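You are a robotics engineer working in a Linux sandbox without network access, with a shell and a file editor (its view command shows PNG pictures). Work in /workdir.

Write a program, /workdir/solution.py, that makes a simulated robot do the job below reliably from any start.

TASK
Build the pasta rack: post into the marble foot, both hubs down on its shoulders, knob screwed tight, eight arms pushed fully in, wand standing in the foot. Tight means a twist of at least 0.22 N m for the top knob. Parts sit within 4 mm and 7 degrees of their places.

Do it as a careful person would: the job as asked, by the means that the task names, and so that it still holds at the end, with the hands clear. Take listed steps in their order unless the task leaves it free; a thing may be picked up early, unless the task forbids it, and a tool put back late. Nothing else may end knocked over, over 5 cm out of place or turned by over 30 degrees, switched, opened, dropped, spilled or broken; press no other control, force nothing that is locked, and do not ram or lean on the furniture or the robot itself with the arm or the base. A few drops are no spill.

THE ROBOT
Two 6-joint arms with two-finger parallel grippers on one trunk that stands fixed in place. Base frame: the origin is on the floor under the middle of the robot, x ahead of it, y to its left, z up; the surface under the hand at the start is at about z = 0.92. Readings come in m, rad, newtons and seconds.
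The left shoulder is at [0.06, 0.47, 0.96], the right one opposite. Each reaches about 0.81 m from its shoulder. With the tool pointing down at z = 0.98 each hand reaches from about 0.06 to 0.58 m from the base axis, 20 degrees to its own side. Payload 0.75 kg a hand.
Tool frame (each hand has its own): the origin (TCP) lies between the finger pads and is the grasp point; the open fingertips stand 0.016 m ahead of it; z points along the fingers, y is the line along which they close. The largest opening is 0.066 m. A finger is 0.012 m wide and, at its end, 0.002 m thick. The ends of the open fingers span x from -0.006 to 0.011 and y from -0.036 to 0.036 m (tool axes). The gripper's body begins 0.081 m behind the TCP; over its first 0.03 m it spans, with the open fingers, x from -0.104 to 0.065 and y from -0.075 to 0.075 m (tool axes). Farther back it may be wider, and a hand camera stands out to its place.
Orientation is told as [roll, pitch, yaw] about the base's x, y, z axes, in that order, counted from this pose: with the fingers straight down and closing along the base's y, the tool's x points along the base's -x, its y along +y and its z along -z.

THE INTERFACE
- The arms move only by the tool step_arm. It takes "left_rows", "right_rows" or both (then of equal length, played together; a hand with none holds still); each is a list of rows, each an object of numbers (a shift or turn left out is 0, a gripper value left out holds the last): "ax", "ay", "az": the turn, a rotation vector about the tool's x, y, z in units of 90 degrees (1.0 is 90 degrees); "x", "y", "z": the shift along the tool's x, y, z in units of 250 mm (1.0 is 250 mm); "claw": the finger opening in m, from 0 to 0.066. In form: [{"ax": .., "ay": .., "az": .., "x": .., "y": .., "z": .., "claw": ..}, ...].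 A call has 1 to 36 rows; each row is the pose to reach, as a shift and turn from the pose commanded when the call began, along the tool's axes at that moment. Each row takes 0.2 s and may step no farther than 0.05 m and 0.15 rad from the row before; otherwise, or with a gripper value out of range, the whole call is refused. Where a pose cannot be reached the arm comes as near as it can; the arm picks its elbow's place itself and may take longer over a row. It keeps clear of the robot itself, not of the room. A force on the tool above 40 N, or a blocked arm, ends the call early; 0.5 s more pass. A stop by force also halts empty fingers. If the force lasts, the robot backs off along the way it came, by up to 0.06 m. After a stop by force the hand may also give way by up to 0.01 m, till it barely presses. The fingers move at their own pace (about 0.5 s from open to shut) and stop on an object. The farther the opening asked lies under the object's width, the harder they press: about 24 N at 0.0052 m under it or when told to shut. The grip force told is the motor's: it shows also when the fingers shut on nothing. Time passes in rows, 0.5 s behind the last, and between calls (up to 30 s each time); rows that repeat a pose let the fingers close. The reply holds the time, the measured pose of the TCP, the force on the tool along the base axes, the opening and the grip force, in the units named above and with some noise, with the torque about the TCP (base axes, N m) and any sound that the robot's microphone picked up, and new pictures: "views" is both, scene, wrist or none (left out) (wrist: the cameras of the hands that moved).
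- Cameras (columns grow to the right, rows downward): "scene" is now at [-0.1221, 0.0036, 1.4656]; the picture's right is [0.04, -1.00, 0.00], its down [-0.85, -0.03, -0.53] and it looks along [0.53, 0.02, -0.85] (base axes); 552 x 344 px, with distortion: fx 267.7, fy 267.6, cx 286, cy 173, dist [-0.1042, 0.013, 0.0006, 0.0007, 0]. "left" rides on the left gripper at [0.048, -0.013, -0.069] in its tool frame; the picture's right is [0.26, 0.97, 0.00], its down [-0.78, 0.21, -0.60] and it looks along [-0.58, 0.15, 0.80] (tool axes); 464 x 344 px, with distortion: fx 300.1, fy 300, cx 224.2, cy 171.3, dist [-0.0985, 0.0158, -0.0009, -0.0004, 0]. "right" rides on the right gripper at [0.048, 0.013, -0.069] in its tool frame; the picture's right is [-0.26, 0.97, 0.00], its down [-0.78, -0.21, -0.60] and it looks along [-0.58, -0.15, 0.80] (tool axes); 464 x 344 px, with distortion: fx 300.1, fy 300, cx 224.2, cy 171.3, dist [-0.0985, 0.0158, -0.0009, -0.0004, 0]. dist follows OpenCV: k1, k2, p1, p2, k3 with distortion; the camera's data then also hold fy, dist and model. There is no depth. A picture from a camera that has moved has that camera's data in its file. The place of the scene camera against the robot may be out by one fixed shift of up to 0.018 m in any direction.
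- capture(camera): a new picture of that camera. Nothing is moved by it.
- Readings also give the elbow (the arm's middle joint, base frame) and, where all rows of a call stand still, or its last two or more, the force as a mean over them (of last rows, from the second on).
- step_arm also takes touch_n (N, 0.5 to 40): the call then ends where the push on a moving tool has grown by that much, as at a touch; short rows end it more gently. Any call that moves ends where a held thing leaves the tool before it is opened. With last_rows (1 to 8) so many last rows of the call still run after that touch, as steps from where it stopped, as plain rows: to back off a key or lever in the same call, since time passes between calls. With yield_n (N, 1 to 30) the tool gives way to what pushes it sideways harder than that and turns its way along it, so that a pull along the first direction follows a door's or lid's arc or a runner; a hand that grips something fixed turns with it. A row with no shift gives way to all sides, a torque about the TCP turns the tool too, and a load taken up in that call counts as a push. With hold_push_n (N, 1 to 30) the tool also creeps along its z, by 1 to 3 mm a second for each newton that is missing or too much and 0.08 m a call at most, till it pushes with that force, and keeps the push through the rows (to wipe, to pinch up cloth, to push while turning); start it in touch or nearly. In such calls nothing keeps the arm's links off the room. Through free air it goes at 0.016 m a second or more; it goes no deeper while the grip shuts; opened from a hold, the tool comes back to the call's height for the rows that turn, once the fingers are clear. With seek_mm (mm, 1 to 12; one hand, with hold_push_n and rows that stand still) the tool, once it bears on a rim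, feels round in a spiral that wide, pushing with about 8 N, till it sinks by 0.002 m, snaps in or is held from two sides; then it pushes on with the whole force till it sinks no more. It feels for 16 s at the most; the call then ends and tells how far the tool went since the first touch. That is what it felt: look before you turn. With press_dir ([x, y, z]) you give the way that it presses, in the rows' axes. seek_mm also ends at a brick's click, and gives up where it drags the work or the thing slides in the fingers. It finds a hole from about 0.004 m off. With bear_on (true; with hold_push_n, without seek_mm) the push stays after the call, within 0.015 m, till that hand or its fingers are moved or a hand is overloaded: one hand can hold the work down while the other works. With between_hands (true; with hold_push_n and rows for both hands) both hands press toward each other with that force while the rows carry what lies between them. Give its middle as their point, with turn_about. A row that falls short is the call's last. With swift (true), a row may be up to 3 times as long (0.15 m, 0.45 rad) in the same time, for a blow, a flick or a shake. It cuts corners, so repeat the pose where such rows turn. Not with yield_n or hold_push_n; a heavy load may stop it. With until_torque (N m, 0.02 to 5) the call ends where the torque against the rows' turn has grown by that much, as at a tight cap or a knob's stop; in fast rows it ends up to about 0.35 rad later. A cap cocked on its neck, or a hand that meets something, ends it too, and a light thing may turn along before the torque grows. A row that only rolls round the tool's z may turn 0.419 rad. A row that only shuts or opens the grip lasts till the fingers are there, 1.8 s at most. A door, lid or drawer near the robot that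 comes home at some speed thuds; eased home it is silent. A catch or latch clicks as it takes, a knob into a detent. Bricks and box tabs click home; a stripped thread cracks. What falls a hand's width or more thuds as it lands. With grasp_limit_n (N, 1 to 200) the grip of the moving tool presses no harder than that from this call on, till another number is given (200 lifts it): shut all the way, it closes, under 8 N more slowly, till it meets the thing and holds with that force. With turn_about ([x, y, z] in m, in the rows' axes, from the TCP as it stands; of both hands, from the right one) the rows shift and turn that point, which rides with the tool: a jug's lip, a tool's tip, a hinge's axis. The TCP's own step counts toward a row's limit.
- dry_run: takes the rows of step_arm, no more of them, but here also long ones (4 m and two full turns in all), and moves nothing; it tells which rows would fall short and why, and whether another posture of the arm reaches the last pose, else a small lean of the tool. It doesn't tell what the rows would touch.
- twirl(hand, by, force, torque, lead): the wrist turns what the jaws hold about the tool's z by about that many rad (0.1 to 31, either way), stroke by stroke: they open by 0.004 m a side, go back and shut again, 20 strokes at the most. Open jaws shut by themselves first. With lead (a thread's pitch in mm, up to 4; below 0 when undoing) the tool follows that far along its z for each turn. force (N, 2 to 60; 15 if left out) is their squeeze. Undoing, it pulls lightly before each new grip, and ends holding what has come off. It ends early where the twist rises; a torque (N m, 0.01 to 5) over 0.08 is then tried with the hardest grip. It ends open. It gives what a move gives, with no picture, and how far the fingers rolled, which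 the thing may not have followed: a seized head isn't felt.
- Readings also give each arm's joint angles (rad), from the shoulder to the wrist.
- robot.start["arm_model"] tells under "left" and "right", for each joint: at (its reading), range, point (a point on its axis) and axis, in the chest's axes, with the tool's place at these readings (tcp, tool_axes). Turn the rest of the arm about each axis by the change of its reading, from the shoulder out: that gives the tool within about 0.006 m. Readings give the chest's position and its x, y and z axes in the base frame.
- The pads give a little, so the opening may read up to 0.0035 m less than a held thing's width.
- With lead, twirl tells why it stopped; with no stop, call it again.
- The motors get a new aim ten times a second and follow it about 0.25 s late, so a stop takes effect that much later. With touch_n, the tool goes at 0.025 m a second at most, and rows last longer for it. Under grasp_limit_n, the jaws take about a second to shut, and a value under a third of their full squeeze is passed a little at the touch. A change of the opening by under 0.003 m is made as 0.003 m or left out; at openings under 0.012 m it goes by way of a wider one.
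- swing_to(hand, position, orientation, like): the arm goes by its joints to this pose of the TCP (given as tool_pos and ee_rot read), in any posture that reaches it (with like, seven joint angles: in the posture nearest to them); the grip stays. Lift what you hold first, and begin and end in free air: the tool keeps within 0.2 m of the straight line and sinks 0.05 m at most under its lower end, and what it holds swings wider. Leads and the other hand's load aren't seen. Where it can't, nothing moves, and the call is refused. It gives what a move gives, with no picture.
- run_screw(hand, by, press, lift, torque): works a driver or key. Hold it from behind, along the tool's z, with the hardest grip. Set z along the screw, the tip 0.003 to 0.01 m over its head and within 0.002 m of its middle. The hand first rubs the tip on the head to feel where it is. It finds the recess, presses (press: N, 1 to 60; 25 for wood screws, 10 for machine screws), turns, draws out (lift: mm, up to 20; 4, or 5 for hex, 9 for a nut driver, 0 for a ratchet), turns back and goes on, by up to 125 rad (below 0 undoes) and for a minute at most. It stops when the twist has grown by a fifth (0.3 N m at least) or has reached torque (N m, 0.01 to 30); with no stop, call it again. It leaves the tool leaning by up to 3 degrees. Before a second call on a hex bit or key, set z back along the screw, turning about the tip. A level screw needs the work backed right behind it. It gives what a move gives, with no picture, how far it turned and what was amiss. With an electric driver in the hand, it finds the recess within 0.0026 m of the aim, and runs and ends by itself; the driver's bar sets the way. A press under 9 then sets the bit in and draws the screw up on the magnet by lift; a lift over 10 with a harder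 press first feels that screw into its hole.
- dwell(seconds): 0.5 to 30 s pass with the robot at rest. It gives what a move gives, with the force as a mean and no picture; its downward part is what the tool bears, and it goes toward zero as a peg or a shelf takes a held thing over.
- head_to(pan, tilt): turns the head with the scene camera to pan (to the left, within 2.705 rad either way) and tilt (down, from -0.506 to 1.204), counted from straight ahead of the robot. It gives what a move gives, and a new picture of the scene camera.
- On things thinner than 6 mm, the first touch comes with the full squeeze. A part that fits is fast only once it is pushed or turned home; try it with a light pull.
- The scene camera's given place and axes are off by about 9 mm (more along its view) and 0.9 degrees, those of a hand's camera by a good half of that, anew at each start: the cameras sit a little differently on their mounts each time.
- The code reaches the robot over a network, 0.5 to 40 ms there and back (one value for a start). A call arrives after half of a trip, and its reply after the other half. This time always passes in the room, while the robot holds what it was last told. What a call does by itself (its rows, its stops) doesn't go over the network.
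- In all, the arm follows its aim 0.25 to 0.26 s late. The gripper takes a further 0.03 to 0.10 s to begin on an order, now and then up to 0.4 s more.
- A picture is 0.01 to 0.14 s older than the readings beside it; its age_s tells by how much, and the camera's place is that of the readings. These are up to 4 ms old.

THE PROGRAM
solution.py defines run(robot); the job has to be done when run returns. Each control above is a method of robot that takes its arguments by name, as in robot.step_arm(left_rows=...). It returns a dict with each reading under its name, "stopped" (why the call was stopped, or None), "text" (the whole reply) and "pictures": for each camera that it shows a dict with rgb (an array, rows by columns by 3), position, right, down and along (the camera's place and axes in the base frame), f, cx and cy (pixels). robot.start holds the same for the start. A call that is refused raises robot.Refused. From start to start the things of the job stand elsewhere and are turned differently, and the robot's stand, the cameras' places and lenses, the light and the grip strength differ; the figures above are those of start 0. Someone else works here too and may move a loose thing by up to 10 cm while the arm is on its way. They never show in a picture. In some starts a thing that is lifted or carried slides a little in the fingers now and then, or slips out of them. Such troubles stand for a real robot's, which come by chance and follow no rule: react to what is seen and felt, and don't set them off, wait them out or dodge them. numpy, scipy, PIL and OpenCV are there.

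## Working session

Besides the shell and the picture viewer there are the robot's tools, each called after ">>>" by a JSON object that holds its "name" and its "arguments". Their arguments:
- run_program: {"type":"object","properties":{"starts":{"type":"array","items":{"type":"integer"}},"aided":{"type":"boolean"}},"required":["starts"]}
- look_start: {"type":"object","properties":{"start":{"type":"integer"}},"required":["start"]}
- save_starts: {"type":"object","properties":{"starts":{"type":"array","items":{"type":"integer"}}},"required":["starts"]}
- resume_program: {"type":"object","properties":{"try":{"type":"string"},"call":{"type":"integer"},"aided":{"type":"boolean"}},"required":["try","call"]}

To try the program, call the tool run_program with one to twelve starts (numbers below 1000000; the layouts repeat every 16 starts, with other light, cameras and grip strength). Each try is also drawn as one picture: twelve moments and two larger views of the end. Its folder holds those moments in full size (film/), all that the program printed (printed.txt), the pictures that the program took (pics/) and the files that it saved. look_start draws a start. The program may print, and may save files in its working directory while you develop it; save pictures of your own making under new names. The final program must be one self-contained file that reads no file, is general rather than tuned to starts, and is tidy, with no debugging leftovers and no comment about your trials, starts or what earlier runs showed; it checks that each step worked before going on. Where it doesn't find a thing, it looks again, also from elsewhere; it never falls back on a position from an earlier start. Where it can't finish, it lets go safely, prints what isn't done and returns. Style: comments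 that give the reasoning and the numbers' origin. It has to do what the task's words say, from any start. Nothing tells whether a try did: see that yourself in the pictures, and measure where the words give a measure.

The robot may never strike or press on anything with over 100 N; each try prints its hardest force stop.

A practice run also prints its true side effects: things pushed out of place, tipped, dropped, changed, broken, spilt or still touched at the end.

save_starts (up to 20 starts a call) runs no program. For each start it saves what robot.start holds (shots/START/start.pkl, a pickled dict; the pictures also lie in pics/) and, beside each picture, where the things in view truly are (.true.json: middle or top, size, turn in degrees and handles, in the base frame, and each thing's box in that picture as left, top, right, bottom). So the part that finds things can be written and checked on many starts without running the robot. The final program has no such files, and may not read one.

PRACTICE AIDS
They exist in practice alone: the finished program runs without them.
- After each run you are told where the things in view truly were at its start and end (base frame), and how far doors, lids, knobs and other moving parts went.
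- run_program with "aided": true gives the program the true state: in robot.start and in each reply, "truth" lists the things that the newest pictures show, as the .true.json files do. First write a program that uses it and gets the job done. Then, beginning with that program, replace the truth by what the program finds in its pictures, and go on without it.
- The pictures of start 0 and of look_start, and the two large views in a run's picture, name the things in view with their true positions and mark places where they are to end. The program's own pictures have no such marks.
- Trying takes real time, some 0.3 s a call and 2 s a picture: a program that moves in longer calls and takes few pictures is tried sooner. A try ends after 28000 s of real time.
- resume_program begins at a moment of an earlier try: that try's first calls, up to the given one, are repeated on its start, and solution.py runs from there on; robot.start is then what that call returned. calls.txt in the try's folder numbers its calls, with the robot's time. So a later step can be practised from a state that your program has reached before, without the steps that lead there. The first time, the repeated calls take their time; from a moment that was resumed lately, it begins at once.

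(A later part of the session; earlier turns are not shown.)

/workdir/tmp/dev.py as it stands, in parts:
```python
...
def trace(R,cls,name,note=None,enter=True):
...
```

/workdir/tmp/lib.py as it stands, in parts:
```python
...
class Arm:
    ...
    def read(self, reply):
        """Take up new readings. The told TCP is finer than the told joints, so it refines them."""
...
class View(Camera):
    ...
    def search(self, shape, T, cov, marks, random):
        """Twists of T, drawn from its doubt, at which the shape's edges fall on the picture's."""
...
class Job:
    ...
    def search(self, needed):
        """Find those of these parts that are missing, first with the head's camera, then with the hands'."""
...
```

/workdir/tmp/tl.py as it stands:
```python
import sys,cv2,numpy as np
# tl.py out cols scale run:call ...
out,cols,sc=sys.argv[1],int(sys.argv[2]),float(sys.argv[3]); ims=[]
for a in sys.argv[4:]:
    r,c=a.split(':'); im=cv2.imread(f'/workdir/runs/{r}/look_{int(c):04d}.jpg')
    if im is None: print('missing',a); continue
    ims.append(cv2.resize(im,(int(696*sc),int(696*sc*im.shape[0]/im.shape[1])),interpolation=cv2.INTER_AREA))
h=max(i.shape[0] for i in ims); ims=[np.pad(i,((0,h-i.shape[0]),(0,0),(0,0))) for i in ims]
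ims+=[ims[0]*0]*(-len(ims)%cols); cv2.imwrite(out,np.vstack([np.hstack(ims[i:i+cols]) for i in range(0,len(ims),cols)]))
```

```bash
cd /workdir && cat tmp/dev.py; sed -n 1,60p runs/024_start50/trace.txt | cut -c1-200
```

```text
DEBUG=None
import pickle, json, time, os, sys
np.set_printoptions(suppress=True, linewidth=190, precision=2)
CAL0 = {'left': ([0.5,-0.26,-0.02,-1.85,-3.1,-5.98], [-10.6,-2.65,0.1,0.53,0.31,0], [-1.9,0.4,-4.1,0.25,-0.7,-0.27]),
        'right': ([-1.57,0.02,0.21,4.73,-0.16,3.17], [0.6,-3.0,-1.1,0.32,-0.09,0], [0.8,0.5,0.4,0,0,0.09])}
U6 = np.array([MM]*3+[DEG]*3)
def known_cal(arm):
    o,b,m = CAL0[arm.name]; B = arm.belief
    B.fade(arm.offsets,0,np.eye(6)*(0.1*DEG)**2); B.fade(arm.base,0,np.diag(spread(0.5,0.05)**2)); B.fade(arm.mount,0,np.diag(spread(0.3,0.05)**2))
    B.mean[arm.offsets]=np.array(o)*DEG; B.mean[arm.base]=np.array(b)*U6; B.mean[arm.mount]=np.array(m)*U6
def true_pose(t):
    c=np.array(t['centre']); y=t['yaw']*DEG; n=t['name']
    if n=='rack post': return pose([c[0],c[1],0.933])@turn('z',y)@turn('y',np.pi/2)@pose((0,0,-0.164))
    if n=='rack arm': return pose([c[0],c[1],0.9405])@turn('z',y)@turn('y',np.pi/2)
    if n=='red wand': return pose([c[0],c[1],0.9405])@turn('z',y+np.pi/2)@turn('y',np.pi/2)
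    if n=='notched rest': return pose([c[0],c[1],0.92])@turn('z',y+np.pi/2)
    if 'hub' in n: return pose([c[0],c[1],0.935])@turn('z',y)
    return pose([c[0],c[1],0.92])@turn('z',y)
class Spy:
    """Counts calls and logs replies."""
    def __init__(s,robot,n=0): s.r=robot; s.start=robot.start; s.Refused=robot.Refused; s.n=n; s.pics=0; s.truth=[]; s.clock=robot.start['clock']
    def __getattr__(s,k):
        if k in('r','log','n'): raise AttributeError(k)
        f=getattr(s.r,k)
        def g(**kw):
            r=f(**kw); s.n+=1; s.pics+=k=='capture'; s.clock=r.get('clock',s.clock)
            if r.get('truth'):
                s.truth=r['truth']['things'] if isinstance(r['truth'],dict) else r['truth']
                if k in('capture','head_to'):
                    with open('truth.jsonl','a') as f_: f_.write(json.dumps([s.n,[[t.get(k_) for k_ in('name','centre','yaw','tilt')] for t in s.truth]])+'\n')
            if r.get('stopped') or 'ound' in r['text'] and 'round' not in r['text']: log(s,'REPLY '+r['text'][:300].replace('\n',' | '))
            return r
        return g
def draw(E,view,things,sc=2,crop=None):
    im=cv2.resize(view.raw[...,::-1],None,fx=sc,fy=sc,interpolation=cv2.INTER_CUBIC)
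    view.pose, view.solids = E.viewpoint(view.eye)[0], E.solids(view.eye)
    for th in things:
        if th.missing: continue
        _,uv,n,_=view.marks(th.shape,inverse(view.pose)@th.pose(),view.screens(th),th is not getattr(view.eye,'fingers',None))
        if not len(uv): continue
        off,g,_=view.edges(uv,n,2)
        for p,a,o,s in zip(uv,n,off,g):
            t=np.array([-a[1],a[0]]); A,B=[np.round((((p+e*t*1.0)+.5)*sc-.5)*16).astype(int) for e in(-1,1)]
            cv2.line(im,tuple(map(int,A)),tuple(map(int,B)),(0,255,0) if abs(o)<.7 and s>4 else (255,0,255),1,cv2.LINE_AA,4)
    return im
def tile(ims,out,cols):
    h=max(i.shape[0] for i in ims); w=max(i.shape[1] for i in ims); ims=[np.pad(i,((0,h-i.shape[0]),(0,w-i.shape[1]),(0,0))) for i in ims]
    ims+=[ims[0]*0]*(-len(ims)%cols); cv2.imwrite(out,np.vstack([np.hstack(ims[i:i+cols]) for i in range(0,len(ims),cols)]))
def shapes():
    return {'marble foot':foot_shape(),'rack post':post_shape(),'pale hub':hub_shape(21),'dark hub':hub_shape(14.2),'rack arm':rod_shape(),'red wand':wand_shape(),'top knob':knob_shape(),'notched rest':rest_shape()}
def truth_things(start=0):
    return json.load(open(f'/workdir/shots/{start}/pics/000_scene.true.json'))['things']
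TRUE={'foot':'marble foot','post':'rack post','knob':'top knob','wand':'red wand','pale hub':'pale hub','dark hub':'dark hub','rest':'notched rest'}
def true_of(part,things):
    c=[true_pose(t) for t in things if t['name']==TRUE.get(part.name,'rack arm')]
    if not c: return None
    return min(c,key=lambda T:norm(carry(T,part.middle)-part.centre())) if part.known else c[0]
def world(H, things, knocks=1):
    K=H.kit
    for p in K.parts:
        if p.parent is None: p.lay(true_of(p,things),knocks)
    return K
def save_state(J,tag):
    H=J.hands; objs=H.arms+H.things; ix=lambda p: None if p is None else objs.index(p); seats=[None]+list(H.kit.seats.values())+H.kit.holes
    st=dict(mean=H.belief.mean,cov=H.belief.cov,n=H.robot.n,things=[(t.name,ix(t.parent),t.anchor,t.play,[s is t.seat for s in seats].index(True),t.home,t.sought) for t in H.things],head=(H.eyes.head.anchor,H.eyes.head.play),
      arms=[{k:getattr(a,k) for k in('aim','claw','opening','held_width')} for a in H.arms],edges=[H.motion.edges[a] for a in H.arms],ways=[H.motion.ways[a] for a in H.arms],lenses=H.eyes.lenses,
      headroom=H.headroom,cal=[a in J.calibrated for a in H.arms],rng=H.random.bit_generator.state,q=[a.q for a in H.arms],width=[a.width for a in H.arms])
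    pickle.dump(st,open(f'state_{tag}.pkl','wb'))
def load_state(J,path,offline=False):
    H=J.hands; st=pickle.load(open(path,'rb')); objs=H.arms+H.things; seats=[None]+list(H.kit.seats.values())+H.kit.holes
    H.belief.mean,H.belief.cov=st['mean'],st['cov']; H.robot.n=st['n']; H.eyes.lenses=st['lenses']; H.headroom=st['headroom']; H.random.bit_generator.state=st['rng']
    for t,(n,p,a,pl,s,h,*so) in zip(H.things,st['things']):
        assert t.name==n; t.sought=so[0] if so else a is None; t.parent,t.anchor,t.play,t.seat,t.home=(None if p is None else objs[p]),a,pl,seats[s],h
    H.eyes.head.sought=False; H.eyes.head.anchor,H.eyes.head.play=st['head']; J.calibrated={a for a,c in zip(H.arms,st['cal']) if c}
    for a,d,e,w in zip(H.arms,st['arms'],st['edges'],st['ways']): a.__dict__.update(d); H.motion.edges[a]=e; H.motion.ways[a]=w
    if offline:
        for a,q,w in zip(H.arms,st['q'],st['width']): a.q,a.width=q,w; a.fingers.shape=fingers_shape(w)
def record_looks(H,sc=2):
    """Draws every look with the fitted edges."""
    E=H.eyes
    def capture(eye):
        E.view=Eyes.capture(E,eye); return E.view
    E.capture=capture
    def look(eye,wanted=(),*a,**k):
        r=Eyes.look(E,eye,wanted,*a,**k); im=draw(E,E.view,list(H.things)+([eye.fingers] if eye is not E.head else []),sc)
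        cv2.putText(im,f"{H.robot.n} {eye.name} {[t.name for t in r]}/{len(wanted)}",(4,18),0,.6,(0,255,255),2); cv2.imwrite(f'look_{H.robot.n:04d}.jpg',im,[1,80]); return r
    E.look=look
def mmdeg(t): return np.round(t/U6,1)
def short(x):
    if isinstance(x,(Thing,Arm)): return x.name
    if isinstance(x,Choice): return f'<{x.arm.name} w{x.grips.width*1e3:.0f} g{x.grip} s{x.score:.1f}>' if x.grips else '<>'
    if isinstance(x,Seat): return f'@{x.parent.name}:{heading((x.parent.pose()@x.local)[:3,2])/DEG:.0f}' if x.parent.known else '@?'
    if isinstance(x,(list,set,tuple)): return '['+' '.join(map(short,x))+']' if len(x)<9 else '[..]'
    if isinstance(x,(float,np.floating)): return f'{x*1e3:.1f}m' if abs(x)<0.13 else f'{x:.2f}'
    if isinstance(x,np.ndarray): return str(np.round(x,2)) if x.size<7 else '..'
    if isinstance(x,View): return 'view:'+x.eye.name
    return str(x) if isinstance(x,(int,bool,str,np.bool_,type(None))) else ''
LOG=[]; DEPTH=[0]; T0=time.time()
def log(R,s):
    line=f"{R.n:4d} {R.clock:5.0f}s {time.process_time():4.0f}c "+'  '*DEPTH[0]+s
    with open('trace.txt','a') as f: f.write(line+'\n')
def trace(R,cls,name,note=None,enter=True):
    f=getattr(cls,name) if cls else globals()[name]
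    def g(*a,**k):
        args=' '.join(filter(None,map(short,a[1:])))
        if enter: log(R,f'{name} {args}')
        DEPTH[0]+=1
        try: r=f(*a,**k)
        except Stuck as e:
            DEPTH[0]-=1; log(R,f'{name} !! {e}'); raise
        DEPTH[0]-=1
        if note or not enter: log(R,f'{name}{"" if enter else " "+args} -> {short(r)} {note(*a) if note else ""}')
        return r
    setattr(cls,name,g) if cls else globals().__setitem__(name,g)
def instrument(R,J,pictures=True):
    H=J.hands
    if pictures: record_looks(H,1.5)
    of=Job.fit
    def fit(s,part,seat):
        save_state(s,f'{R.n:04d}'); return of(s,part,seat)
    Job.fit=fit
    err=lambda F,*a: f'err {mmdeg(F.error())} F{np.round(F.arm.force)}'
    oi=Job.inspect
    def inspect(s):
        save_state(s,f'{R.n:04d}'); return oi(s)
    Job.inspect=inspect
    for n in('fit','calibrate','tighten','push_again','inspect','finish','nudge'): trace(R,Job,n)
    trace(R,Job,'sits',lambda s,p,*a: f'{mmdeg(p.offset())}',False)
    for n in('take','hand_over','put_down','examine'): trace(R,Hands,n)
    ob=Hands.back_off
    def back_off(s,arm,room):
        n=R.n; g=s.space(arm).gaps(arm.q)[0]; ob(s,arm,room)
        if R.n!=n: log(R,f'backed off {arm.name} gap {g*1e3:.0f}')
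    Hands.back_off=back_off
    trace(R,Hands,'grasp',lambda s,a,p,c: f'w{a.width*1e3:.1f} f{a.grip:.0f}',False)
    trace(R,Hands,'fetch',None,False); trace(R,Hands,'watch',lambda s,a,t,o,p,*x: f'{s.eyes.doubt(s.eyes.doubt_between(t,o,p))*1e3:.2f}',False)
    of_=find
    def find_(e,v,p,fallen=False):
        r=of_(e,v,p,fallen); log(R,f'find {v.eye.name} {p.name} {fallen} -> {r} '+(f'{np.round(p.centre(),3)} z{np.round(p.pose()[:3,2],2)}'+vs_truth(R,p) if r else ''))
        if fallen: cv2.imwrite(f'look_{R.n:04d}.jpg',draw(e,v,e.things,1.5),[1,80])
        return r
    globals()['find']=find_
    ofh=find_in_hand
    def fih(e,v,p):
        l0=p.local(); r=ofh(e,v,p); log(R,f'find_in_hand {p.name} -> {r} {mmdeg(twist_between(inverse(l0),inverse(p.local())))}'); return r
    globals()['find_in_hand']=fih
    trace(R,Eyes,'look',lambda *a: LASTFIT.pop() if LASTFIT else '',False)
    for n in('stage','enter','push_home'): trace(R,Fitting,n,err)
    for n in('creep','line_up','height_in_picture'): trace(R,Fitting,n,err,False)
    trace(R,Screwing,'stroke',lambda s,*a: f'n{len(s.angles)} {s.arm.name}',False)
    om,ol=Eyes.match,Eyes.look; fits=[]
    def match(s,view,thing,knocks=0,guessed=None):
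        r=om(s,view,thing,knocks,guessed)
        if r[0]: fits.append((thing,f'{thing.name}{"*"+str(knocks) if knocks else ""}:{r[0].quality:.2f}/{r[0].count}/{r[0].surprise:.0f}'))
        return r
    def look(s,eye,wanted=(),*a,**k):
        fits.clear(); r=ol(s,eye,wanted,*a,**k); log(R,'     '+' '.join(x for t,x in fits if t in wanted or t.name=='fingers')+''.join(vs_truth(R,t) for t in wanted)); return r
    Eyes.match,Eyes.look=match,look
    oe=Eyes.learn; olo=Thing.loosen; ome=Eyes.measure
    def measure(s,view,thing,knocks=0,guessed=None):
        ks=[]; Thing.loosen=lambda t,k:(ks.append(k),olo(t,k))
        try: r=ome(s,view,thing,knocks,guessed)
        finally: Thing.loosen=olo
        if ks and ks[0] and not guessed: fits.append((thing if knocks else view.eye.fingers,f'K{ks[0]}({thing.name})'))
        return r
    Eyes.measure=measure
LASTFIT=[]
def vs_truth(R,part):
    c=[np.array(t['centre']) for t in R.truth if 'centre' in t and t.get('name')==TRUE.get(part.name,'rack arm')]
    if not c or not part.known: return ''
    at=carry(part.pose(),part.middle+(0.0175*UP if part.name=='foot' else 0)); d=min((at-x for x in c),key=norm)
    return f' | {part.name} off {np.round(d/MM).astype(int)}'
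def dev_run(robot,state=None,main=None):
    R=Spy(robot); J=Job(R)
    if state: load_state(J,state)
    instrument(R,J)
    class T(ValueError): pass
    ob=J.build
    def prn(*a):
        import traceback; e=sys.exc_info()[1]
        if e is not None and not isinstance(e,Stuck): log(R,'ODD '+traceback.format_exc())
        log(R,'PRINT '+' '.join(map(str,a))); __builtins__['print'](*[str(x)[:110] for x in a]) if isinstance(__builtins__,dict) else __builtins__.print(*[str(x)[:110] for x in a])
    globals()['print']=prn
    try:
        if main: main(R,J)
        else: J.build(); J.finish()
    except Exception as e:
        import traceback; log(R,'CRASH '+traceback.format_exc()); print('CRASH',repr(e)[:150])
    finally:
        print(f'calls {R.n} pictures {R.pics} sim {R.clock:.0f}s cpu {time.process_time():.0f}s wall {time.time()-T0:.0f}s')
   0     0s    1c PLAN {'rod 2': 'slide', 'rod 7': 'drop', 'rod 8': 'drop'}
   8    10s    3c find scene foot False -> True [ 0.44 -0.05  0.92] z[ 0. -0.  1.] | foot off [ 11 -23   0]
   8    10s    5c find scene post False -> True [0.35 0.28 0.93] z[-0.02  1.    0.  ] | post off [ 10 -23   0]
   8    10s    7c find scene rest False -> True [ 0.47 -0.32  0.92] z[-0.  0.  1.] | rest off [ 17 -28 -10]
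   8    10s    9c find scene pale hub False -> True [0.55 0.27 0.94] z[0. 0. 1.] | pale hub off [ 12 -16   0]
   8    10s   11c find scene dark hub False -> True [0.46 0.11 0.94] z[-0.  0.  1.] | dark hub off [ 10 -15   0]
   8    10s   12c find scene knob False -> True [0.41 0.43 0.94] z[ 0. -0.  1.] | knob off [ 12 -16   0]
   8    10s   12c calibrate left
  10    27s   13c   look left [foot] 0 -> [foot] 
  10    27s   13c        fingers:0.86/65/5 foot:0.75/110/2 | foot off [ 0 -5  1]
  12    34s   14c   look left [foot] 0 -> [foot] 
  12    34s   14c        fingers:0.94/65/0 foot:0.74/103/8 | foot off [ 2 -6  1]
  14    39s   14c   look left [pale hub] 0 -> [pale hub] 
  14    39s   14c        fingers:0.94/65/0 pale hub:0.98/64/15 | pale hub off [ 1 -3  0]
  17    54s   15c   look left [foot] 0 -> [foot] 
  17    54s   15c        fingers:0.88/65/0 foot:0.77/87/3 | foot off [ 0 -9  1]
  20    63s   15c   look left [post] 0 -> [post] 
  20    63s   15c        fingers:0.83/65/0 post:0.80/124/13 | post off [ 2 -6  0]
  22    74s   15c calibrate right
  24    78s   16c   look right [foot] 0 -> [foot] 
  24    78s   16c        fingers:0.88/66/6 foot:0.78/82/4 | foot off [ -3 -10   0]
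  26    85s   16c   look right [foot] 0 -> [foot] 
  26    85s   16c        fingers:0.89/66/0 foot:0.88/81/1 | foot off [-4 -9  0]
  29    97s   17c   look right [rod 7] 0 -> [rod 7] 
  29    97s   17c        fingers:0.86/66/0 rod 7:0.89/39/1 | rod 7 off [ -8 -10   0]
  31   101s   17c   look right [foot] 0 -> [foot] 
  31   101s   17c        fingers:0.93/66/0 foot:0.92/92/3 | foot off [-5 -9  0]
  33   105s   18c   look right [wand] 0 -> [wand] 
  33   105s   18c        fingers:0.96/66/0 wand:0.83/50/3 | wand off [ -9 -10   0]
  34   110s   18c fit post @foot:-98
  34   110s   18c     take post <left w26 g16 s2.4>
  38   117s   19c       look left [post] 9 -> [post] 
  38   117s   19c            fingers:0.89/65/0 post:0.92/44/14 post*3:0.92/44/13 post*9:0.92/44/13 | post off [ 0 -6  0]
  42   124s   19c       grasp left post <left w26 g16 s2.4> -> None w25.4 f33
  43   125s   19c   fetch post @foot:-98 -> <left w25 g0 s2.0> 
  43   125s   19c   stage 
  48   140s   21c       look right [post foot] 3 -> [post foot] 
  48   140s   21c            fingers:0.82/66/0 post:0.83/46/2 foot:0.83/48/6 | post off [-5 -9  0] | foot off [-6 -9  0]
  51   151s   22c       look right [post foot] 3 -> [post foot] 
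  51   151s   22c            fingers:0.93/66/0 post:0.75/21/1 post*3:0.76/21/1 foot:0.85/66/1 | post off [-5 -9  0] | foot off [-6 -9  0]
  51   151s   22c     watch right post foot [ 0.42 -0.04  0.98] 0.9m -> [foot post] 0.66
  51   151s   22c   stage -> None err [ 0.8  2.6 49.5  0.5  0.4  0.2] F[-3.  3. -1.]
  51   151s   22c   enter 28.0m
  54   155s   22c     creep 33.0m 10.0m -> True err [-0.5  0.5 27.2 -0.4  0.1  0.1] F[ 15. -12.   3.]
  56   158s   23c       look right [post foot] 3 -> [post foot] 
  56   158s   23c            fingers:0.94/66/0 post:0.81/26/0 foot:0.76/55/4 | post off [-5 -9  0] | foot off [-6 -9  0]
  56   158s   23c     watch right post foot [ 0.42 -0.04  0.95] 0.7m -> [foot post] 0.60
  58   160s   23c     line_up 31.0m -> None err [-0.1  0.3 30.7  0.1  0.2 -0.1] F[ 4. -2. -4.]
  64   166s   23c     creep 20.0m 2.5m -> True err [-0.1  0.4 19.  -0.  -0.   0.1] F[ 9. -8. -1.]
  65   166s   24c       look right [foot post] -> [foot post] 
  65   166s   24c            fingers:0.92/66/0 foot:0.75/53/3 foot*3:0.75/53/1 post:0.76/26/1 | foot off [-6 -9  0] | post off [-5 -8  0]
  65   166s   24c     height_in_picture  -> 18.7m err [-0.1  0.4 19.  -0.  -0.   0.1] F[ 9. -8. -1.]
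  65   166s   24c   enter -> None err [-0.1  0.4 19.  -0.  -0.   0.1] F[ 9. -8. -1.]
  65   166s   24c   push_home 
  69   171s   24c     creep 0 5.0m -> True err [ 0.2  0.5  2.1  0.3 -0.1  0. ] F[ 2. -1.  3.]
  71   172s   24c       look right [foot post] -> [foot post] 
  71   172s   24c            fingers:0.92/66/0 foot:0.81/45/1 post:0.91/25/0 | foot off [-6 -9  0] | post off [-5 -9  0]
  71   172s   24c     height_in_picture  -> 0.1m err [ 0.6  0.6  0.2 -0.1 -0.3  0.4] F[ 4. -3.  6.]
  72   173s   24c   push_home -> None err [ 0.8  0.6  0.2  0.  -0.4  0.2] F[ 2. -2.  4.]
  76   182s   25c       look right [post foot] 3 -> [post foot] 
```

```bash
cd /workdir && cat src/b_shapes.py | sed -n 95,180p; cat src/c_belief.py | sed -n 60,193p
```

```text
CORNERS = ((1, 1), (-1, 1), (-1, -1), (1, -1))
FOOT_TOP, TENON, SHOULDERS, POST_TOP, STUD_TIP = 35, 28, (220, 285), 314, 328
WAND_HOLE = (52, -52)
HUB, HUB_TOP, ROD, WAND, KNOB_TOP = 64, 30, 140, 165, 38
THREAD = 6      # the knob slides down the stud till it is this far over the hub; then the thread begins


def foot_shape():
    shape = Shape(150)
    shape.block(150, 0, FOOT_TOP, 14, 3, (0, FOOT_TOP))
    shape.square(19, FOOT_TOP, 4)
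    shape.ring(pose(WAND_HOLE + (FOOT_TOP,)), 5.4, 10)
    return shape


def post_shape():
    """From the tenon's end up. The last square step is turned by 45 degrees."""
    shape = Shape(26)
    shape.block(17.7, 0, TENON, 3, 4, (0,))
    shape.block(26, TENON, SHOULDERS[0], 3, 16, (TENON, SHOULDERS[0]))
    shape.block(19.6, *SHOULDERS, 3, 8, SHOULDERS[1:])
    shape.block(12.8, SHOULDERS[1], POST_TOP, 2, 4, (POST_TOP,), 45 * DEG)
    return shape.drum(3, POST_TOP, STUD_TIP)


def hub_shape(hole):
    """About its middle, for it is the same either way up."""
    shape = Shape(45)
    shape.block(HUB, -HUB_TOP / 2, HUB_TOP / 2, 8, 4, (-HUB_TOP / 2, HUB_TOP / 2))
    for way in (1, -1):
        shape.square(hole, way * HUB_TOP / 2, 4)
    for k in range(4):
        shape.ring(turn('z', k * np.pi / 2) @ pose((HUB / 2, 0, 0)) @ turn('y', np.pi / 2), 5.7, 10)
    return shape


def rod_shape():
    shape = Shape(11).drum(5.5, -ROD / 2, ROD / 2)
    return shape.lathe([(4.05, -ROD / 2), (5.5, 2 - ROD / 2), (5.5, ROD / 2 - 2), (4.05, ROD / 2)], 9, 12)


def wand_shape():
    """About its middle, the head at +z."""
    shape = Shape(10).drum(5, -WAND / 2, 55).drum(7, 55, WAND / 2)
    return shape.lathe([(3.3, -WAND / 2), (4.95, -80.5), (4.95, 52.3), (7.0, 56.8), (7.0, 78.6), (4.4, WAND / 2)], 9, 12)


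def knob_shape():
    shape = Shape(30).drum(12, 0, 6).drum(9, 6, 18).drum(17, 18, KNOB_TOP)
    return shape.lathe([(11.9, 0), (11.9, 2.7), (9, 8.3), (9.1, 15), (15.8, 21.1), (17, 31.9), (12, 38.4)], 3, 24)


def rest_shape():
    """The rods lie along its x axis, across two rails."""
    shape = Shape().box((-50, -155, 0), (50, 155, 4))
    for way in (1, -1):
        shape.box((way * 35 - 4, -155, 4), (way * 35 + 4, 155, 21))
    return shape


@lru_cache(64)
def fingers_shape(width):
    """Both fingers at this opening (m), in tool axes. The lines are their outlines in their own
    camera, and the hulls what they cover there."""
    shape = Shape()
    shape.hulls = []
    for way in (1, -1):
        def place(*points):
            return (np.array(points) + (0, width / MM / 2, 0)) * (1, way, 1)
        shape.line(*place((8.74, 2.10, 15), (15.91, 17.03, -20)), 14)
        shape.line(*place((9, -0.09, 15.34), (0.5, -0.09, 15.34)), 5)
        shape.line(*place((-1.09, -0.18, 15), (-19.11, 4.85, -35)), 14)
        for x0, x1, thick, z0, z1 in ((-2.5, 11, 3.5, 12, 16), (-5, 12, 5.5, 7, 12), (-8, 13, 10, -4, 7),
                                      (-14, 17, 17, -20, -4), (-21, 25, 28, -45, -20), (-21, 32, 36, -81, -45)):
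            shape.box(*np.sort(place((x0, 0, z0), (x1, thick, z1)), 0))
        shape.hulls += [MM * place((10.5, -1, 16), (10.5, 2, 16), (-1, -1, 16), (-1, 2, 16),
                                   (25, -1, -45), (25, 21, -45), (-21, -1, -55), (-10, 21, -55)),
                        MM * place(*[(x, y, z) for x, z in ((25, -43), (32, -52), (25, -70), (0, -70)) for y in (-1, 34)])]
    return shape


# The arm's links, each in its own frame. The gripper's body is as the task tells it.
UPPER_ARM = Shape().box((-40, -50, 0), (75, 50, 345))
FOREARM = Shape().box((-40, -50, -35), (40, 50, 325))
GRIPPER = Shape().box((-40, -75, -115), (40, 75, -81)).box((-104, -35, -140), (0, 35, -81))
GRIPPER.box((0, -35, -125), (65, 35, -69)).box((-45, -50, -225), (45, 50, -115))

    def local(self):
        return twisted(self.anchor, self.belief.mean[self.slot])

    def pose(self):
        return self.parent.pose() @ self.local() if self.parent else self.local()

    def jacobian(self):
        """How its pose follows the belief, as twists in the base frame."""
        J = self.parent.jacobian() if self.parent else np.zeros((6, len(self.belief.mean)))
        J[:, self.slot] += adjoint(self.pose())
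        return J


# The chain of either arm, from robot.start["arm_model"]; the right is the left's mirror image.
# The readings have a seventh joint, the third, that never moves.
SIDES = {'left': -1, 'right': 1}
MOVING = [0, 1, 3, 4, 5, 6]
ELBOW, FORE, HAND = np.array([0.059549, 0, 0.3]), 0.3, 0.1997
ELBOW_KINK = np.arctan2(ELBOW[0], ELBOW[2])
# The joints' ranges less 0.05 rad for their lag; the elbow also stays 0.13 rad short of straight.
LOWEST = np.array([-3.0, -1.76, ELBOW_KINK + 0.13, -3.0, -1.78, -3.0])
HIGHEST = np.array([3.0, 1.17, 3.05, 3.0, 2.15, 3.0])
FINGERS_DOWN = np.diag([-1.0, 1.0, -1.0])
WIDE_OPEN = 0.066


def links(side, q):
    """The frames behind each of the six joints, from the shoulder; the last is the tool's."""
    q = np.moveaxis(np.asarray(q, float), -1, 0)
    waist = turn('z', side * q[0])
    upper = waist @ turn('y', q[1])
    fore = upper @ pose(ELBOW) @ turn('y', q[2])
    rolled = fore @ pose(FORE * UP) @ turn('z', side * q[3])
    bent = rolled @ turn('y', q[4])
    return waist, upper, fore, rolled, bent, bent @ turn('z', side * q[5]) @ pose(HAND * UP)


def postures(side, T):
    """The two sets of joint angles (elbow up, wrist either way) for a tool pose, or NaN."""
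    wrist = T[..., :3, 3] - HAND * T[..., :3, 2]
    out, upper = norm(wrist[..., :2]), norm(ELBOW)
    fold = ((wrist ** 2).sum(-1) - upper ** 2 - FORE ** 2) / (2 * upper * FORE)
    fold = np.arccos(np.where(abs(fold) < 1, fold, np.nan))
    lean = np.arctan2(out, wrist[..., 2]) - np.arctan2(FORE * np.sin(fold), upper + FORE * np.cos(fold))
    M = inverse(turn('z', heading(wrist)) @ turn('y', lean + fold)) @ T
    return np.stack([np.stack([
        side * heading(wrist), lean - ELBOW_KINK, fold + ELBOW_KINK,
        side * np.arctan2(way * M[..., 1, 2], way * M[..., 0, 2]),
        way * np.arccos(np.clip(M[..., 2, 2], -1, 1)),
        side * np.arctan2(way * M[..., 2, 1], -way * M[..., 2, 0])], -1) for way in (1, -1)], -2)


def joint_twists(side, frames):
    """What a turn of each joint does, as twists in the frames' outer frame."""
    axes = np.array([f[:3, k] * (side if k == 2 else 1) for f, k in zip(frames, (2, 1, 1, 2, 1, 2))])
    return np.c_[np.cross([f[:3, 3] for f in frames], axes), axes].T


class Arm:
    # What is left over after joint offsets and the shoulder's place: it changes with the posture.
    SLOP = spread(0.45, 0.1)
    # The cameras' nominal places on the grippers, as the readings give them.
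    MOUNTS = {'left': pose((0.04813, -0.01279, -0.06997), rot_exp([-0.54348, -0.41855, 1.26322])),
              'right': pose((0.04801, 0.01254, -0.06979), rot_exp([-0.44817, -0.58284, 1.75862]))}

    def __init__(self, belief, name):
        self.belief, self.name, self.side = belief, name, SIDES[name]
        self.shoulder = pose((0.06, -0.47 * self.side, 0.96))
        self.offsets = belief.enrol(np.array([1.2, 1.0, 1.2, 3.0, 3.0, 3.5]) * DEG)
        self.base = belief.enrol(spread(5, (0.45, 0.45, 0)))
        self.slop = belief.enrol(self.SLOP)
        self.mount = belief.enrol(spread((3.5, 4, 7), 0.45))
        self.fingers = Thing(belief, 'fingers', None)
        self.fingers.put(self, np.eye(4), spread(0.05, 0.02))
        self.q = self.aim = self.width = self.grip = self.force = self.moment = None
        self.claw = self.opening = self.held_width = WIDE_OPEN

    def read(self, reply):
        """Take up new readings. The told TCP is finer than the told joints, so it refines them."""
        told = {key[len(self.name) + 1:]: value for key, value in reply.items() if key.startswith(self.name + '_')}
        q = np.array(told['joint angles'])[MOVING]
        frames = [self.shoulder @ f for f in links(self.side, q)]
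        tool = pose(told['tool_pos'], Rotation.from_euler('xyz', told['ee_rot']).as_matrix() @ FINGERS_DOWN)
        weight = 1 / spread(0.08, 0.04)
        J = adjoint(inverse(frames[-1])) @ joint_twists(self.side, frames) * weight[:, None]
        q += np.linalg.solve(J.T @ J + np.eye(6) / 0.0006 ** 2, J.T @ (weight * twist_between(frames[-1], tool)))
        if self.q is not None:
            keep = np.exp(-norm(q - self.q) / 1.5)
            self.belief.fade(self.slop, keep, np.diag(self.SLOP ** 2) * (1 - keep ** 2))
        self.q, self.width, self.grip = q, told['gripper_width'], told['finger_force']
        self.force, self.moment = np.array(told.get('mean force', told['wrist_force'])), np.array(told['moment'])
        self.fingers.shape = fingers_shape(self.width)

    def true_base(self):
        return twisted(self.shoulder, self.belief.mean[self.base])

    def frames(self, q):
        base = self.true_base()
        return [base @ f for f in links(self.side, q + self.belief.mean[self.offsets])]

    def pose(self, q=None):
        """Where the tool truly is at these readings."""
        return twisted(self.frames(self.q if q is None else q)[-1], self.belief.mean[self.slop])

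    def jacobian(self, q=None):
        frames = self.frames(self.q if q is None else q)
        J = np.zeros((6, len(self.belief.mean)))
        J[:, self.offsets] = joint_twists(self.side, frames)
        J[:, self.base] = adjoint(self.shoulder)
        J[:, self.slop] = adjoint(frames[-1])
        return J

    def lens(self):
        return twisted(self.MOUNTS[self.name], self.belief.mean[self.mount])

    def solve(self, T):
        """The two readings at which the tool truly is at T; NaN for one that is out of range."""
        slop = twisted(np.eye(4), self.belief.mean[self.slop])
        q = wrap(postures(self.side, inverse(self.true_base()) @ T @ inverse(slop)) - self.belief.mean[self.offsets])
        return np.where(((q > LOWEST) & (q < HIGHEST)).all(-1, keepdims=True), q, np.nan)

    def solve_near(self, T, q):
        """The reading for T in the posture of q, or NaN."""
        both = self.solve(T)
        gaps = np.nan_to_num(abs(both - q[..., None, :]).max(-1), nan=9.0)
        best = np.take_along_axis(both, gaps.argmin(-1)[..., None, None], -2)[..., 0, :]
        return np.where(gaps.min(-1)[..., None] < 1.4, best, np.nan)

    def ease(self, q):
        """How far (rad) a posture is from joint stops and from a straight wrist or elbow."""
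        true = q + self.belief.mean[self.offsets]
        return np.nan_to_num(np.min([(q - LOWEST).min(-1), (HIGHEST - q).min(-1), true[..., 2] - LOWEST[2],
                                     abs(true[..., 4]) - 0.15, abs(q[..., 4]) - 0.15], 0), nan=-1.0)
```

```bash
cd /workdir && cat > tmp/gs.py <<'E'
import re,glob,sys,collections
import numpy as np
rows=[]
for f in sorted(glob.glob('runs/02[1-9]_start*/trace.txt')):
    L=open(f).read().split('\n')
    for i,l in enumerate(L):
        m=re.search(r'grasp (\w+) (rod \d|wand) <\w+ w10 g(\d+) s(.*?)> -> None w([\d.]+) f(\d+)',l)
        if not m: continue
        # what follows
        out='?'; ho='hand_over' in ''.join(L[max(0,i-12):i]) 
        for k in L[i+1:i+120]:
            if 'INJECT' in k: out='inj'; break
            if re.search(r'grasp \w+ '+m[2],k): out='ok(ho)'; break
            if 'slipped' in k or 'left the tool' in k or 'has left' in k or 'turned in the fingers' in k: out='SLIP '+k[18:110].strip(); break
            if 'push_home ->' in k: out='ok'; break
            if 'PRINT' in k: out='other '+k[18:100].strip(); break
        g=int(m[3])//2
        rows.append((f[5:18],m[1],m[2],g,float(m[5]),int(m[6]),out,ho,l[:4]))
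Z=(-52,-18,0,18,52); A=(30,45,60,75,90)
d=collections.defaultdict(list)
for r in rows:
    if r[2]!='wand' and r[0][:3]>='023': d[(Z[r[3]//5],A[r[3]%5])].append(r[4])
for k in sorted(d): print(k,len(d[k]),np.round(np.percentile(d[k],[0,25,50,75,100]),1))
print(len(rows), sum(r[4]<8.3 for r in rows))
for r in rows:
    if r[6].startswith('SLIP'): print(r)
E
python3 tmp/gs.py
```

```text
Traceback (most recent call last):
  File "/workdir/tmp/gs.py", line 22, in <module>
    if r[2]!='wand' and r[0][:3]>='023': d[(Z[r[3]//5],A[r[3]%5])].append(r[4])
                                            ~^^^^^^^^^
IndexError: tuple index out of range
```

```bash
cd /workdir && sed -i "s/if r\[2\]!='wand' and r\[0\]\[:3\]>='023'/if r[2]!='wand' and r[3]<25 and r[0][:3]>='023'/" tmp/gs.py && python3 tmp/gs.py; grep -h "REPLY" runs/02[34]_start*/trace.txt | cut -c18-160 | sed 's/^ *//' | sort | uniq -c | sort -rn | head -20
```

```text
(-52, 60) 3 [6.6 7.  7.5 8.5 9.5]
(-52, 90) 38 [6.9 7.3 7.6 7.8 9.7]
(-18, 45) 3 [9.3 9.4 9.5 9.6 9.6]
(-18, 60) 10 [8.  9.2 9.3 9.4 9.6]
(-18, 75) 6 [9.2 9.2 9.2 9.4 9.5]
(-18, 90) 36 [7.  7.5 7.8 9.1 9.7]
(0, 30) 1 [9.5 9.5 9.5 9.5 9.5]
(0, 45) 1 [9.5 9.5 9.5 9.5 9.5]
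(0, 60) 6 [9.5 9.6 9.6 9.6 9.7]
(0, 75) 2 [9.4 9.5 9.6 9.6 9.7]
(0, 90) 50 [6.8 7.3 7.6 9.3 9.7]
(18, 30) 1 [9.4 9.4 9.4 9.4 9.4]
(18, 45) 1 [9.6 9.6 9.6 9.6 9.6]
(18, 60) 2 [8.7 8.9 9.1 9.4 9.6]
(18, 75) 1 [9.2 9.2 9.2 9.2 9.2]
(18, 90) 35 [6.8 7.4 8.  9.2 9.7]
(52, 30) 3 [9.2 9.4 9.5 9.5 9.5]
(52, 45) 1 [9.7 9.7 9.7 9.7 9.7]
(52, 60) 4 [5.7 8.3 9.4 9.5 9.6]
(52, 75) 1 [7.3 7.3 7.3 7.3 7.3]
(52, 90) 29 [6.5 7.2 7.4 7.7 9.6]
381 220
('023_start35/t', 'right', 'rod 8', 25, 7.2, 32, 'SLIP hand_over !! the right arm was stopped: stopped in row 27 (right hand): the held thing l', False, '1143')
('024_start50/t', 'right', 'rod 2', 4, 7.3, 33, 'SLIP hand_over !! the right arm was stopped: stopped in row 27 (right hand): the held thing l', False, ' 696')
      1 REPLY clock: 443.4 | left_tool_pos: [0.4701, 0.1769, 1.005] | left_ee_rot: [0.084, 0.038, -1.75] | left_wrist_force: [2.7, -1.9, 0.7] | 
      1 REPLY clock: 2700.8 | left_tool_pos: [0.2591, -0.1591, 1.0807] | left_ee_rot: [1.136, -0.536, -1.998] | left_wrist_force: [0.0, 3.9, -1.
      1 REPLY clock: 258.2 | left_tool_pos: [0.3891, 0.2908, 0.9681] | left_ee_rot: [0.049, 0.106, -2.576] | left_wrist_force: [-0.4, -0.6, 4.4]
      1 REPLY clock: 2320.1 | left_tool_pos: [0.2642, 0.489, 1.1726] | left_ee_rot: [-0.009, -0.292, 0.096] | left_wrist_force: [-0.9, 0.7, -2
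      1 REPLY clock: 229.7 | left_tool_pos: [0.3755, 0.1953, 0.969] | left_ee_rot: [-0.038, 0.052, 0.714] | left_wrist_force: [-2.3, 2.3, -0.3] 
      1 REPLY clock: 2097.6 | left_tool_pos: [0.4215, 0.2112, 1.0829] | left_ee_rot: [0.152, 0.985, 1.461] | left_wrist_force: [-2.3, 0.2, -1.7]
      1 REPLY clock: 2023.5 | left_tool_pos: [0.2448, -0.0073, 1.0803] | left_ee_rot: [-1.92, 1.049, 0.26] | left_wrist_force: [0.3, -1.1, -0.8] | l
      1 REPLY clock: 137.6 | left_tool_pos: [0.3596, 0.2509, 0.9623] | left_ee_rot: [-0.049, 0.007, 1.501] | left_wrist_force: [0.2, 0.9, 2.3] |
      1 REPLY clock: 1259.7 | left_tool_pos: [0.4729, 0.0826, 1.2476] | left_ee_rot: [-1.019, -1.349, -0.153] | left_wrist_force: [0.1, 0.6, -0.
```

```bash
cd /workdir && show(){ grep -nE "INJECT|PRINT|find |take |put_down|!!|ODD|fit " runs/024_start$1/trace.txt | awk -F: -v a=$2 -v b=$3 '{n=$2+0; if(n>=a && n<=b) print}' | cut -d: -f2- | cut -c1-150 | head -$4; }; grep -n INJECT runs/024_start40/trace.txt | cut -c1-100;  grep -n INJECT runs/024_start41/trace.txt | cut -c1-100; grep -n INJECT runs/024_start42/trace.txt | cut -c1-100; grep -n INJECT runs/024_start45/trace.txt | cut -c1-100; grep -n INJECT runs/024_start51/trace.txt | cut -c1-100; grep -n INJECT runs/024_start46/trace.txt | cut -c1-100; grep -n INJECT runs/024_start43/trace.txt | cut -c1-100; grep -n INJECT runs/024_start47/trace.txt | cut -c1-100; echo; show 41 200 400 40
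```

```text
164: 252   480s   54c       INJECT drop dark hub at [ 0.32 -0.02  1.34]
337: 732  1280s   91c       INJECT slide rod 2 at [0.32 0.13 1.11]
550:1065  1859s  148c     INJECT drop rod 7 at [ 0.41 -0.28  1.  ]
200: 316   542s   68c       INJECT drop knob at [0.42 0.31 1.03]
311: 665  1181s   89c     INJECT slide rod 2 at [ 0.63 -0.23  1.3 ]
471: 892  1557s  131c     INJECT drop rod 6 at [ 0.45 -0.37  1.05]
74: 101   210s   28c       INJECT drop pale hub at [0.39 0.12 1.12]
316: 676  1218s   93c     INJECT drop rod 2 at [ 0.53 -0.1   1.24]
496: 920  1737s  169c     INJECT drop rod 5 at [0.38 0.08 1.23]
526: 951  1823s  184c     INJECT slide rod 6 at [0.35 0.03 1.33]
187: 277   503s   61c       INJECT drop knob at [ 0.35 -0.04  1.04]
140: 186   328s   39c       INJECT drop dark hub at [0.3  0.16 1.11]
324: 688  1216s   98c       INJECT drop rod 2 at [ 0.36 -0.12  1.03]
456: 901  1595s  133c     INJECT drop rod 5 at [ 0.48 -0.13  1.16]
83: 109   238s   30c       INJECT drop pale hub at [0.48 0.45 1.  ]
328: 709  1241s   90c       INJECT drop rod 2 at [ 0.41 -0.09  1.41]
377: 830  1478s  115c       INJECT drop rod 3 at [ 0.42 -0.1   1.25]
410: 872  1576s  133c       INJECT slide rod 4 at [ 0.44 -0.2   1.15]

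 220   387s   42c fit dark hub @post:-50
 220   387s   43c     take dark hub <left w64 g1 s1.8>
 305   507s   53c fit knob @post:33
 305   507s   55c     take knob <left w32 g6 s2.8>
 315   528s   56c     put_down knob [..]
 316   542s   68c       INJECT drop knob at [0.42 0.31 1.03]
 318   547s   68c     put_down !! injected drop
 318   547s   68c   fetch !! injected drop
 318   547s   68c fit !! injected drop
 318   547s   68c PRINT Setback: injected drop.
 324   561s   73c find scene knob True -> True [0.31 0.23 0.94] z[ 0. -0.  1.] | knob off [ 2 -4 -2]
 326   569s   76c find left knob True -> True [0.32 0.23 0.94] z[0.65 0.7  0.29] | knob off [ 4 -4 -4]
 326   569s   76c fit knob @post:33
 326   569s   76c     take knob <left w32 g13 s3.0>
 330   582s   78c     take !! the knob is not where it was
 330   582s   78c   fetch !! the knob is not where it was
 330   582s   78c fit !! the knob is not where it was
 330   582s   78c PRINT Setback: the knob is not where it was.
 335   591s   82c find scene knob True -> True [0.31 0.23 0.94] z[ 0. -0.  1.] | knob off [ 2 -4 -2]
 338   607s   86c find left knob True -> False 
 340   613s   88c find left knob True -> False 
 343   630s   90c find left knob True -> False 
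 346   642s  100c find right knob True -> False 
 348   654s  107c find left knob True -> True [0.32 0.23 0.94] z[-0. -0. -1.] | knob off [10  0 -2]
 348   654s  107c fit knob @post:33
 348   654s  107c     take knob <left w32 g22 s2.6>
 351   672s  108c       find scene knob False -> True [0.31 0.23 0.94] z[ 0. -0.  1.] | knob off [ 2 -4 -2]
 351   672s  108c     take !! the knob has been moved
 351   672s  108c   fetch !! the knob has been moved
 351   672s  108c fit !! the knob has been moved
 351   672s  108c PRINT Setback: the knob has been moved.
 353   676s  108c fit knob @post:33
 353   676s  109c     take knob <left w32 g6 s3.6>
 357   682s  110c     take !! the knob is not where it was
 357   682s  110c   fetch !! the knob is not where it was
 357   682s  110c fit !! the knob is not where it was
 357   682s  110c PRINT Setback: the knob is not where it was.
 363   702s  114c find scene knob True -> True [0.31 0.23 0.94] z[ 0. -0.  1.] | knob off [ 2 -4 -2]
 366   716s  117c find left knob True -> False 
 369   728s  120c find left knob True -> False 
```

```bash
cd /workdir && ls runs/024_start41/look_03[2-9]*.jpg | tr '\n' ' '; python3 tmp/tl.py tmp/a.png 3 0.7 024_start41:326 024_start41:330 024_start41:338 024_start41:340 024_start41:348 024_start41:357; sed -n '/^ 326 .*fit knob/,/^ 330.*PRINT/p' runs/024_start41/trace.txt | cut -c1-220; python3 - <<'E'
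import json
for l in open('/workdir/runs/024_start41/truth.jsonl'):
    n,t=json.loads(l)
    if 320<n<360: print(n,[x for x in t if x[0]=='top knob'])
E
```

```text
runs/024_start41/look_0324.jpg runs/024_start41/look_0326.jpg runs/024_start41/look_0330.jpg runs/024_start41/look_0335.jpg runs/024_start41/look_0338.jpg runs/024_start41/look_0340.jpg runs/024_start41/look_0343.jpg runs/024_start41/look_0346.jpg runs/024_start41/look_0348.jpg runs/024_start41/look_0357.jpg runs/024_start41/look_0363.jpg runs/024_start41/look_0366.jpg runs/024_start41/look_0369.jpg runs/024_start41/look_0371.jpg runs/024_start41/look_0374.jpg runs/024_start41/look_0376.jpg runs/024_start41/look_0378.jpg runs/024_start41/look_0381.jpg runs/024_start41/look_0384.jpg runs/024_start41/look_0388.jpg runs/024_start41/look_0391.jpg runs/024_start41/look_0393.jpg runs/024_start41/look_0395.jpg runs/024_start41/look_0399.jpg  326   569s   76c fit knob @post:33
 326   569s   76c     take knob <left w32 g13 s3.0>
 330   582s   78c       look left [knob] 9 -> [] 
 330   582s   78c            fingers:0.90/65/1 knob:0.36/57/2 knob*3:0.37/57/1 knob*9:0.38/57/1 | knob off [ 4 -4 -4]
 330   582s   78c     take !! the knob is not where it was
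 330   582s   78c   fetch !! the knob is not where it was
 330   582s   78c fit !! the knob is not where it was
 330   582s   78c PRINT Setback: the knob is not where it was.
324 [['top knob', [0.312, 0.231, 0.941], 152.0, 126]]
326 [['top knob', [0.312, 0.231, 0.941], 152.0, 126]]
328 [['top knob', [0.312, 0.231, 0.941], 152.0, 126]]
330 [['top knob', [0.312, 0.231, 0.941], 152.0, 126]]
335 [['top knob', [0.312, 0.231, 0.941], 152.0, 126]]
338 [['top knob', [0.312, 0.231, 0.941], 152.0, 126]]
340 [['top knob', [0.312, 0.231, 0.941], 152.0, 126]]
343 [['top knob', [0.312, 0.231, 0.941], 152.0, 126]]
346 [['top knob', [0.312, 0.231, 0.941], 152.0, 126]]
348 [['top knob', [0.312, 0.231, 0.941], 152.0, 126]]
351 [['top knob', [0.312, 0.231, 0.941], 152.0, 126]]
355 [['top knob', [0.312, 0.231, 0.941], 152.0, 126]]
357 [['top knob', [0.312, 0.231, 0.941], 152.0, 126]]
```

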